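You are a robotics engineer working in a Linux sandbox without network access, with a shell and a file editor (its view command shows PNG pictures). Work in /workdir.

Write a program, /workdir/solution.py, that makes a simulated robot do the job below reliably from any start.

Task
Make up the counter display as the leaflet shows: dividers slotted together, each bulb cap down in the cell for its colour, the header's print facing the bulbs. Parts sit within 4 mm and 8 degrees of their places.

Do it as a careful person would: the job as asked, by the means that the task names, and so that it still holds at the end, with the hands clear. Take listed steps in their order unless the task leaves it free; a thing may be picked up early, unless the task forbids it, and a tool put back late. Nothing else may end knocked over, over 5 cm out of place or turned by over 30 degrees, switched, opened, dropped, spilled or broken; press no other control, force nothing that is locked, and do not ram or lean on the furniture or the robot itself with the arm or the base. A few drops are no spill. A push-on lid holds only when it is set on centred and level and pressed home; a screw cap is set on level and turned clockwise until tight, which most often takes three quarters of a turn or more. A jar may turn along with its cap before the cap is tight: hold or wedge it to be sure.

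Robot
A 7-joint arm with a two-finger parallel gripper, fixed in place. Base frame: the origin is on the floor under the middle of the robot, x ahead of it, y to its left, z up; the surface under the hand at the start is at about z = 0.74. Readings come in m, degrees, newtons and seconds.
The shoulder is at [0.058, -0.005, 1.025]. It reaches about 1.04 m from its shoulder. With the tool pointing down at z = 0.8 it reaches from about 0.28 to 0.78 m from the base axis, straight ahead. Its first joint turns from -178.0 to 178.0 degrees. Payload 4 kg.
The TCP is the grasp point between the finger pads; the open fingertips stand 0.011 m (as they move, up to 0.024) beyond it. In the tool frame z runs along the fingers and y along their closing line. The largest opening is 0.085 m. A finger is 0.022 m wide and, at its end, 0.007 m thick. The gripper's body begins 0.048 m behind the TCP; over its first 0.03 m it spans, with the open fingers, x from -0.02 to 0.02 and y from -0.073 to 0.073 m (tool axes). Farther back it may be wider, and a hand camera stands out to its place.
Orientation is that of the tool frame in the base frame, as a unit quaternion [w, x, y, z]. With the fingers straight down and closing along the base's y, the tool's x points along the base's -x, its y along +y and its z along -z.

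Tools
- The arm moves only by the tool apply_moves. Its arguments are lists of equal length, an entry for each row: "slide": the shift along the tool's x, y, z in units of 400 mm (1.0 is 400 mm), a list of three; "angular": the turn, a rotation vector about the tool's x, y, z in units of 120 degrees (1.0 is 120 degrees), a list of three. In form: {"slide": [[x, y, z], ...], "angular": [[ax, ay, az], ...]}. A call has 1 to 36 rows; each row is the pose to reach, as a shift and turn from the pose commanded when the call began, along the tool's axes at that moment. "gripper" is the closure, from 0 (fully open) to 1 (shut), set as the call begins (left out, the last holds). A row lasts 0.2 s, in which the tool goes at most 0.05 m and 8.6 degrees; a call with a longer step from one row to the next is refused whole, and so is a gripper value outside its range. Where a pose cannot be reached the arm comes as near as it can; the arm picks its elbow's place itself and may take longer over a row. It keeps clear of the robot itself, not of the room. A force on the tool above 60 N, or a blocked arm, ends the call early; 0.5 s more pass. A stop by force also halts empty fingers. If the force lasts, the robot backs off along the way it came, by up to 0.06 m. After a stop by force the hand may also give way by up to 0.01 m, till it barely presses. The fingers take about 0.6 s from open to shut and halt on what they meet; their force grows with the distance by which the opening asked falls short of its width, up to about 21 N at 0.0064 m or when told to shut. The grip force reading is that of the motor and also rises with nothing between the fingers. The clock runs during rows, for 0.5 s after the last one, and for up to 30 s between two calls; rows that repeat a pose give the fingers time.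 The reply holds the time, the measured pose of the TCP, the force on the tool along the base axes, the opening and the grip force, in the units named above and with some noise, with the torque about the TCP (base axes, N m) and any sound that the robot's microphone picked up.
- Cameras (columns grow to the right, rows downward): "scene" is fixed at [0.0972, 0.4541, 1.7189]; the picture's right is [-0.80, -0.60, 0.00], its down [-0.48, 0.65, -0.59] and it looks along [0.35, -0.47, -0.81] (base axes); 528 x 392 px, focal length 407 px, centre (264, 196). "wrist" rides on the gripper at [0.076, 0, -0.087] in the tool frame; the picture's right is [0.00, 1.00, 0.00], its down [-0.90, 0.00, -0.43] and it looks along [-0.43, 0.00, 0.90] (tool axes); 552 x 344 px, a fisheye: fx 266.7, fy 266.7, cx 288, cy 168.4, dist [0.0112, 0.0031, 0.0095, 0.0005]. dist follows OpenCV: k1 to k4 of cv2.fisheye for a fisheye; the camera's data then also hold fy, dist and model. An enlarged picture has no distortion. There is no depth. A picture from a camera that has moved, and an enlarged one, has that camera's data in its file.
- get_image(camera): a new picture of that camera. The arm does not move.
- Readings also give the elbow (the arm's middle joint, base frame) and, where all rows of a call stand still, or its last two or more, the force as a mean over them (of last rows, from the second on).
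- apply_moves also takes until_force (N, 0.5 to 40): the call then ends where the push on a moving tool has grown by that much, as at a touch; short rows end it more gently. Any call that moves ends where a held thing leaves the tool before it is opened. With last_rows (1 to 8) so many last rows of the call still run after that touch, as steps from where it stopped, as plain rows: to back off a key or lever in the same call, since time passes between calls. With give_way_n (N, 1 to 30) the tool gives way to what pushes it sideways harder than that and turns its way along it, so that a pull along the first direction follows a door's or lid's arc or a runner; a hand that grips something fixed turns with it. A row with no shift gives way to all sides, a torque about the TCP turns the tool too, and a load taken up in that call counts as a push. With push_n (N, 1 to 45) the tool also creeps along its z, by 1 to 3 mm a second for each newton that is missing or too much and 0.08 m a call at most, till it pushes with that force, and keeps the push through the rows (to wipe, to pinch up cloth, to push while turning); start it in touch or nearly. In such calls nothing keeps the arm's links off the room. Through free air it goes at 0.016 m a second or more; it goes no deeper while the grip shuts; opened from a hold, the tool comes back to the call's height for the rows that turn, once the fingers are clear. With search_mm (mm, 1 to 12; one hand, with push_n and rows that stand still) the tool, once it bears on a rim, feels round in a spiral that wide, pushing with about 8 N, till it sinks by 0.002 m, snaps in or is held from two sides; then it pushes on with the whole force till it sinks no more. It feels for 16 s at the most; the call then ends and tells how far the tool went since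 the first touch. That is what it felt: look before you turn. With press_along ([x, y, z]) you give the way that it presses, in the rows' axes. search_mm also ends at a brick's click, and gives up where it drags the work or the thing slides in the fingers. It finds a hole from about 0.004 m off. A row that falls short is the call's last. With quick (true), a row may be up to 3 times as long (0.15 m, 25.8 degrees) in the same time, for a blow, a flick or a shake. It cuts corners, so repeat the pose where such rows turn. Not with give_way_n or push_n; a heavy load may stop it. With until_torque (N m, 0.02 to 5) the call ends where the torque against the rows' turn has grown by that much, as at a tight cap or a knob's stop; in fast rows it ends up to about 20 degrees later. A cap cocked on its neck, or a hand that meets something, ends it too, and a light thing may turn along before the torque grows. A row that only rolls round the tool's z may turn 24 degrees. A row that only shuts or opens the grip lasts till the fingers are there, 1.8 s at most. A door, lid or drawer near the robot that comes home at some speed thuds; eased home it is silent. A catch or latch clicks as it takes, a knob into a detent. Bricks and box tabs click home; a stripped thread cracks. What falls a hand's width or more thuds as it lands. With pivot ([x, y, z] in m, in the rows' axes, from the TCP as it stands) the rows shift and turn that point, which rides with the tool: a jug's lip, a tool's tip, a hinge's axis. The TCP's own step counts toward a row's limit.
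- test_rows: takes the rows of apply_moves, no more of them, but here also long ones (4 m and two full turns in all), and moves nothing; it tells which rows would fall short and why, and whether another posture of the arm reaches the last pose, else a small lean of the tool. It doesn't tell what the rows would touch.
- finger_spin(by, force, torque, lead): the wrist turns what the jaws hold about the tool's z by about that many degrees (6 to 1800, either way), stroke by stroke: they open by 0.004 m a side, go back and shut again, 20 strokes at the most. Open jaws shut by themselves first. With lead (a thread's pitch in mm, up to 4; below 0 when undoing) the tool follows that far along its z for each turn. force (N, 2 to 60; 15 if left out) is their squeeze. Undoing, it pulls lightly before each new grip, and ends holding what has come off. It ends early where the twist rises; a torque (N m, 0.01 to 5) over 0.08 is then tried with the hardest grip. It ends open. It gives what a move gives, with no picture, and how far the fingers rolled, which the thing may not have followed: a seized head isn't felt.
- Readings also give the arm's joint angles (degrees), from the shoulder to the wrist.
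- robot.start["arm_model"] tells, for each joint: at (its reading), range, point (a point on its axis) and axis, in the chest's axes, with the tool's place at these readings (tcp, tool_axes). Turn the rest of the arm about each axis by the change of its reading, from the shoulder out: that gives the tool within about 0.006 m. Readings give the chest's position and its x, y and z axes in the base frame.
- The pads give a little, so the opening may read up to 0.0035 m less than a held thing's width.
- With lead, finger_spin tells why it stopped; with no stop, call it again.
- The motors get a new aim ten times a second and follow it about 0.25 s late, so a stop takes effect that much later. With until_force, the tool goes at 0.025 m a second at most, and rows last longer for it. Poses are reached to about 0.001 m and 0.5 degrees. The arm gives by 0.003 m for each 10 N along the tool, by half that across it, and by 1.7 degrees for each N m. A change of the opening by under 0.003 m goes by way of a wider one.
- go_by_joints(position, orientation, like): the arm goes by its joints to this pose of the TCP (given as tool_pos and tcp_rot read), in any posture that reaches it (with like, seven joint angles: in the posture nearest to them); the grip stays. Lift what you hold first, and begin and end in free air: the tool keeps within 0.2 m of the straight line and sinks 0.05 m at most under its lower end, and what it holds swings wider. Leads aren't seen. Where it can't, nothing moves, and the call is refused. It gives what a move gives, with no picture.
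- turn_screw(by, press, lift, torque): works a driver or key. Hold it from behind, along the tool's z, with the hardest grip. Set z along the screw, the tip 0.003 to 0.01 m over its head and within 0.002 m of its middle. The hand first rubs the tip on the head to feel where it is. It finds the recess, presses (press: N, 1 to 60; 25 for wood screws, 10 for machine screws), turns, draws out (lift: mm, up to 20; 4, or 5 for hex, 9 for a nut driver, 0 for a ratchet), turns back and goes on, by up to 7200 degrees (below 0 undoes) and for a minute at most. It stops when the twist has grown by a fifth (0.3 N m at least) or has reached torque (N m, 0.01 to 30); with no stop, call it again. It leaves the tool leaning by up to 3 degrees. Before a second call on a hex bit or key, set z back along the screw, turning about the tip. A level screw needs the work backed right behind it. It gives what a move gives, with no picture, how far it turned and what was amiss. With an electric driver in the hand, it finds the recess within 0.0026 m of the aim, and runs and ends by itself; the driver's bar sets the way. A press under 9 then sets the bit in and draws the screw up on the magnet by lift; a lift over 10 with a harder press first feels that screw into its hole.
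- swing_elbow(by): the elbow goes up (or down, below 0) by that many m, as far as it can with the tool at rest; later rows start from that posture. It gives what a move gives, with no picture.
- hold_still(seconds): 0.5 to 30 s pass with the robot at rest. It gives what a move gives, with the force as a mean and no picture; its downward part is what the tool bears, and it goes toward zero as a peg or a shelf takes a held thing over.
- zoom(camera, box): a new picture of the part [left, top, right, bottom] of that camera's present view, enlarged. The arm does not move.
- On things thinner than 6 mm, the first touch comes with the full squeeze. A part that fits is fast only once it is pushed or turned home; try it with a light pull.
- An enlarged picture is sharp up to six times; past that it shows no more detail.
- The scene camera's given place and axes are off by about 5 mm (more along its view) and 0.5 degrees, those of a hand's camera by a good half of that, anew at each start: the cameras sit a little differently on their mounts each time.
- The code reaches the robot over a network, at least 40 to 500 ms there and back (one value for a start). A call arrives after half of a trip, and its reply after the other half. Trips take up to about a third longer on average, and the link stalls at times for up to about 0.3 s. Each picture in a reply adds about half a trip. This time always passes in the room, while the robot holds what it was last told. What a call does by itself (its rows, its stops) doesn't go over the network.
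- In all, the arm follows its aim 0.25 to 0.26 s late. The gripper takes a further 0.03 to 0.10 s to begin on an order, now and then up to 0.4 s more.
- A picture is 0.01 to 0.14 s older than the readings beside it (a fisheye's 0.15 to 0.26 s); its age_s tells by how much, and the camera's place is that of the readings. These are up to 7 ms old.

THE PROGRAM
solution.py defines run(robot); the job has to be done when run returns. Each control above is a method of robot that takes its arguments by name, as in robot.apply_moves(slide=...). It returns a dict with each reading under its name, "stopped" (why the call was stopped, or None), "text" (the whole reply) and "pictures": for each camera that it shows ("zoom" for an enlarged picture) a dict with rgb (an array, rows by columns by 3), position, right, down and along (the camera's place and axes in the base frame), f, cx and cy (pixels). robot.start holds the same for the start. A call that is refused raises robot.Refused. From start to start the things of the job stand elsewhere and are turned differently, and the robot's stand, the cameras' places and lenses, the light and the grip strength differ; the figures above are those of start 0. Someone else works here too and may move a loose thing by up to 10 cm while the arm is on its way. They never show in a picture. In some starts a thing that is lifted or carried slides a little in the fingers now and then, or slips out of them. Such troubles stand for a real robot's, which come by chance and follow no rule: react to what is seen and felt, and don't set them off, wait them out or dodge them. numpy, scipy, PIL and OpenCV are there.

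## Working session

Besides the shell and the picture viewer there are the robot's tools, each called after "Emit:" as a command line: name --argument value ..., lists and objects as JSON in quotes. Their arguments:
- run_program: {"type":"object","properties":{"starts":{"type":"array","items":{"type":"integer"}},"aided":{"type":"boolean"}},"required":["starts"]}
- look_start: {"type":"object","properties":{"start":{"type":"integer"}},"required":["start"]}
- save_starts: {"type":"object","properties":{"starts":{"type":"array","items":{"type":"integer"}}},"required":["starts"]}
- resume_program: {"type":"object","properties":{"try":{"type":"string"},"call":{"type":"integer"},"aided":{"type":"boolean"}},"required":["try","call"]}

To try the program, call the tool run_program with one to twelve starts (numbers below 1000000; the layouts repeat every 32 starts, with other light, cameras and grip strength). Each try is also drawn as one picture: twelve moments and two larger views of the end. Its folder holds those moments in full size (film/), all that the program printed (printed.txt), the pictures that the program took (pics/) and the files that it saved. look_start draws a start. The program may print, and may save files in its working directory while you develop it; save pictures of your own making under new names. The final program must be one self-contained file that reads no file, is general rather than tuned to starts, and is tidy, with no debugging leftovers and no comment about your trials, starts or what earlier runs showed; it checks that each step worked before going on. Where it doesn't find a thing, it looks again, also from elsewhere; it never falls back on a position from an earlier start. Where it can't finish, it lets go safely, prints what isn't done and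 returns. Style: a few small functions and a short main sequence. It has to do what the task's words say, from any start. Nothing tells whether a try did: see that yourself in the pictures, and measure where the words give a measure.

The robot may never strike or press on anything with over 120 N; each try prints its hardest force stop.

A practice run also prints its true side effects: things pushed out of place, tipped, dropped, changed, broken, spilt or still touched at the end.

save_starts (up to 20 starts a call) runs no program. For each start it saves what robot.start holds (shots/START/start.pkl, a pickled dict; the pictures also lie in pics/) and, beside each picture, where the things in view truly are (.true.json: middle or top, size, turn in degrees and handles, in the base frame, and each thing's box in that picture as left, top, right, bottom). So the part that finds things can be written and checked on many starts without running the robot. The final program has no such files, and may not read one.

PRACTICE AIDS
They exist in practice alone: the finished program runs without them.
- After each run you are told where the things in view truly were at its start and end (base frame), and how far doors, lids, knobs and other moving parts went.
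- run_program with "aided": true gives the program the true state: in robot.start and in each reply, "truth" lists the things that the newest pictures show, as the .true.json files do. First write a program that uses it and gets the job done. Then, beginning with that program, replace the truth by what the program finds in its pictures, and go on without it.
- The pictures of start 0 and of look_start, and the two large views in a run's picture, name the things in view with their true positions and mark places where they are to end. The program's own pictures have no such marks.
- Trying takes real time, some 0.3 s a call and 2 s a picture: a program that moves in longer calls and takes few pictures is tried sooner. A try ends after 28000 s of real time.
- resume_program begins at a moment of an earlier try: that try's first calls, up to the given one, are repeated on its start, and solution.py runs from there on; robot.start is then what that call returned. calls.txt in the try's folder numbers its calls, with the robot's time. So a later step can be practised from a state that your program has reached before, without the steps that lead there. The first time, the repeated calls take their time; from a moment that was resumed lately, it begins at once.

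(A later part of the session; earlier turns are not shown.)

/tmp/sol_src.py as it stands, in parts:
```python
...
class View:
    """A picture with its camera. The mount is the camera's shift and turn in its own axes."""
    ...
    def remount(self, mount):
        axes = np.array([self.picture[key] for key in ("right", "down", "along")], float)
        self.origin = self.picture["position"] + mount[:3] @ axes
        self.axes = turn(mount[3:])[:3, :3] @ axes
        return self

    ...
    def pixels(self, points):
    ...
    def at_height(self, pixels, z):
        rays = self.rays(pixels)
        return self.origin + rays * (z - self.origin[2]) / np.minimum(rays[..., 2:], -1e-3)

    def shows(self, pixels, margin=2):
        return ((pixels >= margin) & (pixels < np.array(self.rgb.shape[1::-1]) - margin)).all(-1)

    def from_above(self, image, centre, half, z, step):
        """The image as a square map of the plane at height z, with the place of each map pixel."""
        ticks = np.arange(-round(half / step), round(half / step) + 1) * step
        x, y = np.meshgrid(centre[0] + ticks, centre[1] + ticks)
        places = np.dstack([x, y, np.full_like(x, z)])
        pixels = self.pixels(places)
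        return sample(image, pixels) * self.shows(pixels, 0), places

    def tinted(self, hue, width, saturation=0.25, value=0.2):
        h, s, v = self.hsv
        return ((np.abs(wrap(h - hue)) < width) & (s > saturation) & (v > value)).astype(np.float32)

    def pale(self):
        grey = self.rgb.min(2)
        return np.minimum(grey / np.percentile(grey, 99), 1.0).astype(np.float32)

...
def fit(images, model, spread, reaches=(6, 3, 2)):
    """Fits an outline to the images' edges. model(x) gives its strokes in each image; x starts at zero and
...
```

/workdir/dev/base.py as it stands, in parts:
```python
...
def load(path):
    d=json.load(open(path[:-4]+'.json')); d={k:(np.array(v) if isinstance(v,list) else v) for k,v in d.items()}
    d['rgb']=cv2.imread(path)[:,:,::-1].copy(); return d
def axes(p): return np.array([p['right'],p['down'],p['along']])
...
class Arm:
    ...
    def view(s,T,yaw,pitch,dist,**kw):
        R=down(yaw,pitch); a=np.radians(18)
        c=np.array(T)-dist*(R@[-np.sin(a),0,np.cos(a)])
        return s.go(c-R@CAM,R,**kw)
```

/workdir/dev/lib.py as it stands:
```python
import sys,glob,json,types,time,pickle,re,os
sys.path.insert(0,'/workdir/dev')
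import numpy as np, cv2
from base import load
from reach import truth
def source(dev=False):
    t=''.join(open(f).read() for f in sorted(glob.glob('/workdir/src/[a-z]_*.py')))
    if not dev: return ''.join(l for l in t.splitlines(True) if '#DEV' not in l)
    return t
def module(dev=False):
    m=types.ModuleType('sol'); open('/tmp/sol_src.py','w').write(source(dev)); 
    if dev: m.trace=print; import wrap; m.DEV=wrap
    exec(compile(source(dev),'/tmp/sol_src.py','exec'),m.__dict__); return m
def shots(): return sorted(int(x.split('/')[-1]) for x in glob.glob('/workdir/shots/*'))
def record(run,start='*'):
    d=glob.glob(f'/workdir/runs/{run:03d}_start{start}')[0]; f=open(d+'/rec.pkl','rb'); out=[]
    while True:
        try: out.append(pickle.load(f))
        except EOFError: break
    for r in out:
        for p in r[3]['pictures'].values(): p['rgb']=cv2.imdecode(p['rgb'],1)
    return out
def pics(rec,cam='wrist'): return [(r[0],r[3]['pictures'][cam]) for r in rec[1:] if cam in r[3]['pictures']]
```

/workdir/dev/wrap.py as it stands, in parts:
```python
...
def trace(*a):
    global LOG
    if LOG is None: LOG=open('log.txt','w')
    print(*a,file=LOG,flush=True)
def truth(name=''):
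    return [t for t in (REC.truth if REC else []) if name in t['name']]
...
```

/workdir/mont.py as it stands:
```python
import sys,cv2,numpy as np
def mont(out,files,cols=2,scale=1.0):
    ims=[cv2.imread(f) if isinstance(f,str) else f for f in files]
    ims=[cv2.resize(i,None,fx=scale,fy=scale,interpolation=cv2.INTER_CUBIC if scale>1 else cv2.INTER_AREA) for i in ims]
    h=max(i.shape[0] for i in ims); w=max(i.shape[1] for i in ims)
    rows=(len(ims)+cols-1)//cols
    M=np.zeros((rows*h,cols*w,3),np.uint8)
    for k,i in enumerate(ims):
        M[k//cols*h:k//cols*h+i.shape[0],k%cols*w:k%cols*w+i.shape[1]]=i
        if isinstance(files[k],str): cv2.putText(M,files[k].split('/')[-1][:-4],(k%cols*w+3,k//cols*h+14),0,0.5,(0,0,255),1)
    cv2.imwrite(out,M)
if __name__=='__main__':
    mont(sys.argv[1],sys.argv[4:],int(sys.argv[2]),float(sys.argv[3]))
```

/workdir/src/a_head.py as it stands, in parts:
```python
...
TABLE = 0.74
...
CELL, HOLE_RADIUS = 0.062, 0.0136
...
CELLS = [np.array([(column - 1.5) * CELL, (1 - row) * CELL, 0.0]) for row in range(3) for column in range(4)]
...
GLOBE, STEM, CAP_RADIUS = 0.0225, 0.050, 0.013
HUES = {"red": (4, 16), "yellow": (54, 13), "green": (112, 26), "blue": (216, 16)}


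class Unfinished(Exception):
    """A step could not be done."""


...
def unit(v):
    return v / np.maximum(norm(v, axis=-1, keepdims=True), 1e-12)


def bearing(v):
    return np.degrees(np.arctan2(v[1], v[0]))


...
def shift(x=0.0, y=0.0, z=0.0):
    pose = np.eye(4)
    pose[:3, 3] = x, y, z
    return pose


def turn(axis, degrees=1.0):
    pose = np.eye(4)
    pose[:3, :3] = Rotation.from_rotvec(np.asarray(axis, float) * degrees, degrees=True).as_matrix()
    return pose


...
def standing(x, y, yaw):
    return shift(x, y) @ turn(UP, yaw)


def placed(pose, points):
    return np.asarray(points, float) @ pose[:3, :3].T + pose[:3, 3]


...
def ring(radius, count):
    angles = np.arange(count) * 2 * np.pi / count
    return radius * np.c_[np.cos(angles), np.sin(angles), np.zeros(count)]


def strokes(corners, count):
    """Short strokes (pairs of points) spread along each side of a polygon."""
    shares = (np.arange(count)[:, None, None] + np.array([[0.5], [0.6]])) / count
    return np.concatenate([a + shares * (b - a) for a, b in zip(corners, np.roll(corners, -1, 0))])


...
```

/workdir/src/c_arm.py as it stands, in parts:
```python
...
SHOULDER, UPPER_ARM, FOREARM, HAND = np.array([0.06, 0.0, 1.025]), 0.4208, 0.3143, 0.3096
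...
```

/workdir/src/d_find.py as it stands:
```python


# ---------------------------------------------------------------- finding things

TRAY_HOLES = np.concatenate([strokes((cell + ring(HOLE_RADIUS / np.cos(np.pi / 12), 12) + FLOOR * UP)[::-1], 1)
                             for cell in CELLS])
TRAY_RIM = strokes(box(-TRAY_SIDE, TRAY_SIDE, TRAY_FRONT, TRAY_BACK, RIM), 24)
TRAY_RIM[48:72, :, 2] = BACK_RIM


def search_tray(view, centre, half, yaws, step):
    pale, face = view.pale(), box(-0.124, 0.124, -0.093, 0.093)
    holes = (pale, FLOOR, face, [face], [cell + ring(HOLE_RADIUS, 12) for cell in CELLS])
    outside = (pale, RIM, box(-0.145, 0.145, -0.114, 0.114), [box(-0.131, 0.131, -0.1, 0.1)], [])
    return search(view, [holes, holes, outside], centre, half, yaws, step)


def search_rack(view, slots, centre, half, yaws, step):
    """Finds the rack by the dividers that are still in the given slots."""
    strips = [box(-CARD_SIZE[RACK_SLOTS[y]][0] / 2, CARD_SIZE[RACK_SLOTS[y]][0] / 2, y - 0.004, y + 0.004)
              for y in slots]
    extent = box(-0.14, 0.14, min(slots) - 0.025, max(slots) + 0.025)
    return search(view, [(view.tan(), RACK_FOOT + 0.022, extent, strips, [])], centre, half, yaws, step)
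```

View /workdir/v/m.png

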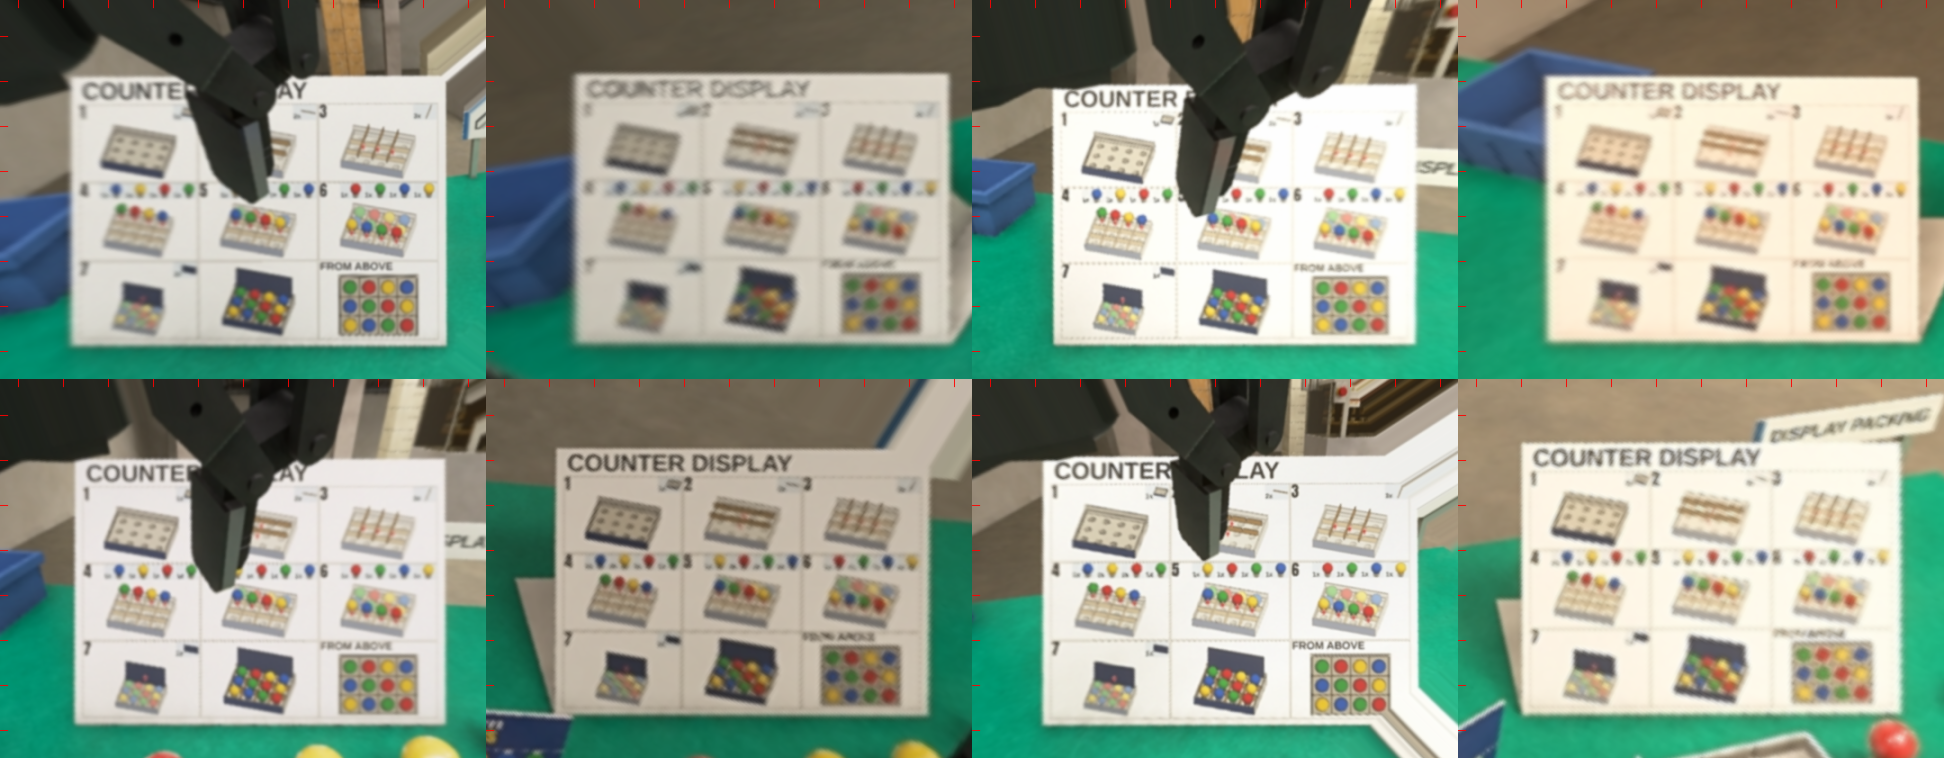

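```bash
cd /workdir; python - <<'E'
p='src/a_head.py'; t=open(p).read()
t=t.replace('''HUES = {"red": (4, 16), "yellow": (54, 13), "green": (112, 26), "blue": (216, 16)}
''','''HUES = {"red": (4, 16), "yellow": (54, 13), "green": (112, 26), "blue": (216, 16)}
CONTRASTS = {"red": (1, -1, 0), "yellow": (1, 0, -1), "green": (0, 1, -1.45), "blue": (0, -1, 1)}

# The leaflet's frame lies under the middle of its plan "from above", x to the reader's right.
PLAN_PITCH, PLAN_HEIGHT, LEAFLET_LEAN = 0.0211, TABLE + 0.0435, 30
''')
open(p,'w').write(t)
E
cat >> src/d_find.py <<'E'


def fit_tray(views, tray, mount, slack=0.0, reaches=(6, 3, 2)):
    """Refines the tray's pose and, given slack, the camera's mount. Also tells which share of the holes'
    edges and of each wall's rim was found where the pictures should show it (nan where they cannot)."""
    def model(x):
        outline = placed(tray @ standing(*x[:3]), np.r_[TRAY_RIM, TRAY_HOLES])
        return [view.remount(mount + x[3:]).pixels(outline) for view in views]

    spread = np.r_[0.01, 0.01, 5, np.repeat([0.004, 0.4], 3) * slack]
    x, found = fit([view.pale() for view in views], model, spread, reaches)
    shown = np.array([view.shows(marks[:, 0]) & (marks[:, 0, 1] < FINGER_ROW) for view, marks in zip(views, model(x))])
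    parts = zip(*(np.split(flags, [24, 48, 72, 96], 1) for flags in (found.reshape(shown.shape), shown)))
    return tray @ standing(*x[:3]), mount + x[3:], [f[s].mean() if s.sum() > 4 else np.nan for f, s in parts]


def read_plan(view):
    """The colours of the leaflet's plan, row by row from the back, and the leaflet's pose; None if not seen."""
    colours, spots = [], []
    for colour, hue in HUES.items():
        mask = view.tinted(*hue, 0.35, 0.3).astype(np.uint8)
        _, _, stats, centres = cv2.connectedComponentsWithStats(mask, connectivity=4)
        for (_, _, width, height, area), centre in zip(stats[1:], centres[1:]):
            if 20 < area < 900 and area > 0.55 * width * height:
                colours.append(colour)
                spots.append(centre)
    spots = np.reshape(spots, (-1, 2))
    plan = placed(shift(z=PLAN_HEIGHT) @ turn(X, 90 - LEAFLET_LEAN), np.array(CELLS) / CELL * PLAN_PITCH)
    for left, right in itertools.permutations(view.at_height(spots, plan[0, 2]), 2):
        leaflet = standing(*(left + right)[:2] / 2, bearing(right - left)) @ shift(y=-plan[0, 1])
        if abs(norm(right - left) - 3 * PLAN_PITCH) < 0.005 and placed(inv(leaflet), SHOULDER)[1] < 0:
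            expected = view.pixels(placed(leaflet, plan))
            misses = norm(expected[:, None] - spots, axis=-1)
            reading = [colours[i] for i in misses.argmin(1)]
            if misses.min(1).max() < 0.22 * norm(expected[1] - expected[0]):
                return reading, leaflet
    return None


def fit_globe(view, colour, centre, spread=(0.01, 0.01, 0.03)):
    """Refines a globe's place by its outline. Also tells which share of the outline was found."""
    def model(x):
        sight = centre + x - view.origin
        right = unit(np.cross(view.axes[1], sight))
        circle = strokes(ring(GLOBE, 48), 1) @ np.array([right, np.cross(right, unit(sight)), sight])
        return [view.pixels(view.origin + circle + sight * np.sqrt(1 - (GLOBE / norm(sight)) ** 2))]

    size = GLOBE / norm(centre - view.origin) * view.picture["f"]
    x, found = fit([view.rgb @ np.float32(CONTRASTS[colour])], model, np.array(spread), (size / 2.5, size / 6, 2))
    return centre + x, found.mean()


def spot_bulbs(view):
    """The bulbs that a picture from the hand shows, as (colour, middle of the globe)."""
    step, bulbs = 0.003, []
    for colour, hue in HUES.items():
        plan, places = view.from_above(view.tinted(*hue), view.origin, 0.45, TABLE + 0.04, step)
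        inner, outer = (cv2.GaussianBlur(plan, (0, 0), sigma / step) for sigma in (0.013, 0.035))
        score = inner - outer
        for place in places[(score > 0.2) & (score == cv2.dilate(score, np.ones((11, 11))))]:
            centre, found = fit_globe(view, colour, place)
            trace('   spot', colour, centre, found) #DEV
            if found > 0.6 and 0.01 < centre[2] - TABLE < 0.085 and all(norm(centre - c) > GLOBE for _, c in bulbs):
                bulbs.append((colour, centre))
    return bulbs
E
sed -i 's/^CAMERA, SIGHT = .*/&\nFINGER_ROW = 205/' src/c_arm.py
cat > dev/t_a.py <<'E'
from lib import *
S=module(True); globals().update({k:v for k,v in vars(S).items() if not k.startswith('__') and k!='truth'})
M=pickle.load(open('/workdir/v/mounts.pkl','rb')); E=[]; ims=[]
for run,s in [(10,1)]+[(11,s) for s in (2,3,5,14,24)]:
    R=record(run,s); B={}
    for t in truth(s)+[t for r in R for t in r[3].get('truth',[])]:
        if 'bulb' in t['name']: B[tuple(t['centre'])]=(t['name'].split()[0],np.array(t['centre'])+[0,0,0.014 if t['tilt']<30 else 0.0035])
    B=list(B.values()); seen=np.zeros(len(B),int); t0=time.time()
    for n,p in pics(R):
        v=View(p,M[s,'wrist']); L=[]; S.trace=lambda _,*a:L.append(a); got=spot_bulbs(v); im=p['rgb'][...,::-1].copy()
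        for col,c,f in L:
            acc=any(c is g for _,g in got); d=[norm(np.cross(unit(c-v.origin),b-v.origin)) if k==col else 9 for k,b in B]; i=np.argmin(d)
            if d[i]<0.02 and acc: seen[i]+=1; E.append((list(HUES).index(col),norm(c-v.origin),norm(c-v.origin)/norm(B[i][1]-v.origin)-1,d[i],f,c[2]-B[i][1][2]))
            elif acc: print('  false?',s,n,col,c.round(3),round(f,2))
            u=v.pixels(c).astype(int); cv2.circle(im,tuple(map(int,u)),int(266*GLOBE/norm(c-v.origin)),(255,255,255) if acc else (0,0,0),1); cv2.putText(im,'%d %d'%(f*100,1000*(c[2]-TABLE)),tuple(map(int,u)),0,0.4,(255,0,255),1)
        ims.append(im)
    print(s,len(B),seen,round(time.time()-t0,1))
E=np.array(E)
for k,c in enumerate(HUES):
    e=E[E[:,0]==k]; print(c,len(e),'range err %',np.percentile(e[:,2]*100,[0,10,50,90,100]).round(1),'lat',np.percentile(e[:,3]*1000,[50,90,100]).round(1),'found',np.percentile(e[:,4],[0,10,50]).round(2),'dz',np.percentile(e[:,5]*1000,[0,10,50,90,100]).round(1))
import mont; mont.mont('/workdir/v/m.png',[ims[i] for i in (0,5,6,13,14,21,22,29,30,37,38,45)],3,1.1)
E
python dev/t_a.py
```

```text
  false? 1 3 yellow [ 0.281 -0.216  0.783] 0.94
  false? 1 3 blue [ 0.246 -0.406  0.778] 0.85
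  false? 1 6 red [ 0.461 -0.019  0.779] 0.69
  false? 1 6 yellow [ 0.277 -0.216  0.78 ] 0.73
  false? 1 9 red [ 0.465 -0.007  0.776] 0.73
  false? 1 9 yellow [ 0.283 -0.211  0.785] 0.96
  false? 1 12 red [ 0.468 -0.016  0.777] 1.0
  false? 1 18 yellow [ 0.29  -0.204  0.779] 1.0
  false? 1 18 blue [ 0.266 -0.382  0.77 ] 1.0
  false? 1 20 red [ 0.474 -0.002  0.774] 0.94
  false? 1 20 yellow [ 0.287 -0.203  0.778] 1.0
  false? 1 20 blue [ 0.259 -0.38   0.768] 1.0
1 9 [1 3 3 3 5 2 3 4 1] 12.3
  false? 2 2 red [0.466 0.175 0.781] 0.85
  false? 2 2 yellow [0.231 0.314 0.785] 1.0
  false? 2 5 yellow [0.231 0.313 0.785] 0.96
  false? 2 14 green [0.828 0.818 0.765] 0.67
  false? 2 17 red [0.452 0.198 0.771] 1.0
  false? 2 17 blue [0.774 0.196 0.77 ] 1.0
  false? 2 19 red [0.449 0.192 0.771] 1.0
2 9 [4 3 1 1 5 2 5 1 4] 14.3
  false? 3 2 red [ 0.46  -0.139  0.78 ] 0.9
  false? 3 2 blue [ 0.273 -0.168  0.781] 0.9
  false? 3 5 red [ 0.457 -0.14   0.779] 0.92
  false? 3 5 blue [ 0.272 -0.168  0.781] 0.9
  false? 3 8 blue [ 0.273 -0.16   0.784] 0.88
  false? 3 11 red [ 0.461 -0.134  0.779] 1.0
  false? 3 17 red [ 0.459 -0.12   0.775] 1.0
  false? 3 17 yellow [ 0.41  -0.272  0.785] 1.0
  false? 3 17 blue [ 0.271 -0.147  0.772] 1.0
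  false? 3 19 red [ 0.456 -0.119  0.775] 1.0
  false? 3 19 yellow [ 0.409 -0.272  0.784] 1.0
  false? 3 19 blue [ 0.269 -0.147  0.774] 1.0
3 9 [2 3 1 5 5 1 1 4 1] 11.6
  false? 5 2 yellow [ 0.689 -0.099  0.787] 0.88
  false? 5 2 blue [ 0.288 -0.084  0.78 ] 0.96
  false? 5 5 blue [ 0.286 -0.086  0.779] 0.94
  false? 5 8 blue [ 0.288 -0.076  0.783] 0.96
  false? 5 11 yellow [ 0.691 -0.098  0.785] 0.92
  false? 5 14 yellow [ 0.689 -0.099  0.786] 0.9
  false? 5 17 yellow [ 0.694 -0.089  0.778] 0.77
  false? 5 17 blue [ 0.286 -0.062  0.769] 1.0
  false? 5 19 yellow [ 0.689 -0.091  0.782] 0.75
  false? 5 19 blue [ 0.282 -0.065  0.771] 1.0
5 10 [3 1 3 6 3 1 4 5 2 4] 13.5
  false? 14 2 red [0.569 0.4   0.784] 0.9
  false? 14 2 yellow [0.415 0.072 0.786] 0.9
  false? 14 2 blue [0.299 0.254 0.783] 0.9
  false? 14 5 red [0.569 0.397 0.784] 0.88
  false? 14 5 blue [0.298 0.251 0.782] 0.9
  false? 14 8 blue [0.295 0.256 0.784] 0.9
  false? 14 11 red [0.57  0.402 0.78 ] 1.0
  false? 14 17 red [0.562 0.412 0.775] 1.0
  false? 14 17 yellow [0.407 0.079 0.782] 1.0
  false? 14 17 blue [0.281 0.268 0.767] 1.0
  false? 14 19 red [0.56  0.408 0.777] 1.0
  false? 14 19 yellow [0.406 0.076 0.78 ] 1.0
14 9 [5 2 2 1 2 3 4 3 5] 17.7
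  false? 24 2 yellow [0.267 0.342 0.785] 1.0
  false? 24 2 blue [0.321 0.266 0.782] 0.94
  false? 24 5 yellow [0.267 0.34  0.784] 1.0
  false? 24 5 blue [0.321 0.264 0.781] 0.9
  false? 24 8 yellow [0.262 0.343 0.784] 0.96
  false? 24 8 blue [0.315 0.268 0.782] 0.92
  false? 24 17 blue [0.303 0.277 0.769] 1.0
  false? 24 19 red [0.632 0.115 0.771] 1.0
  false? 24 19 blue [0.304 0.273 0.773] 1.0
24 9 [1 5 4 2 3 4 3 5 2] 14.8
red 42 range err % [2.6 3.  4.8 6.7 8.2] lat [1.  2.3 4.2] found [0.75 0.85 1.  ] dz [-28.9 -21.6 -13.5  -6.7  -5.1]
yellow 38 range err % [0.7 1.9 2.6 4.4 6.2] lat [ 1.2  2.6 11.6] found [0.62 0.85 0.98] dz [-19.  -13.   -6.6  -4.1  -3. ]
green 42 range err % [2.1 3.4 4.5 6.8 8.1] lat [1.  2.6 3. ] found [0.6  0.75 0.95] dz [-28.7 -21.9 -13.5  -8.5  -4.4]
blue 40 range err % [3.  4.3 5.3 7.  7.8] lat [1.4 3.  4.8] found [0.6  0.62 0.95] dz [-24.4 -21.6 -16.5 -10.1  -8.3]
```

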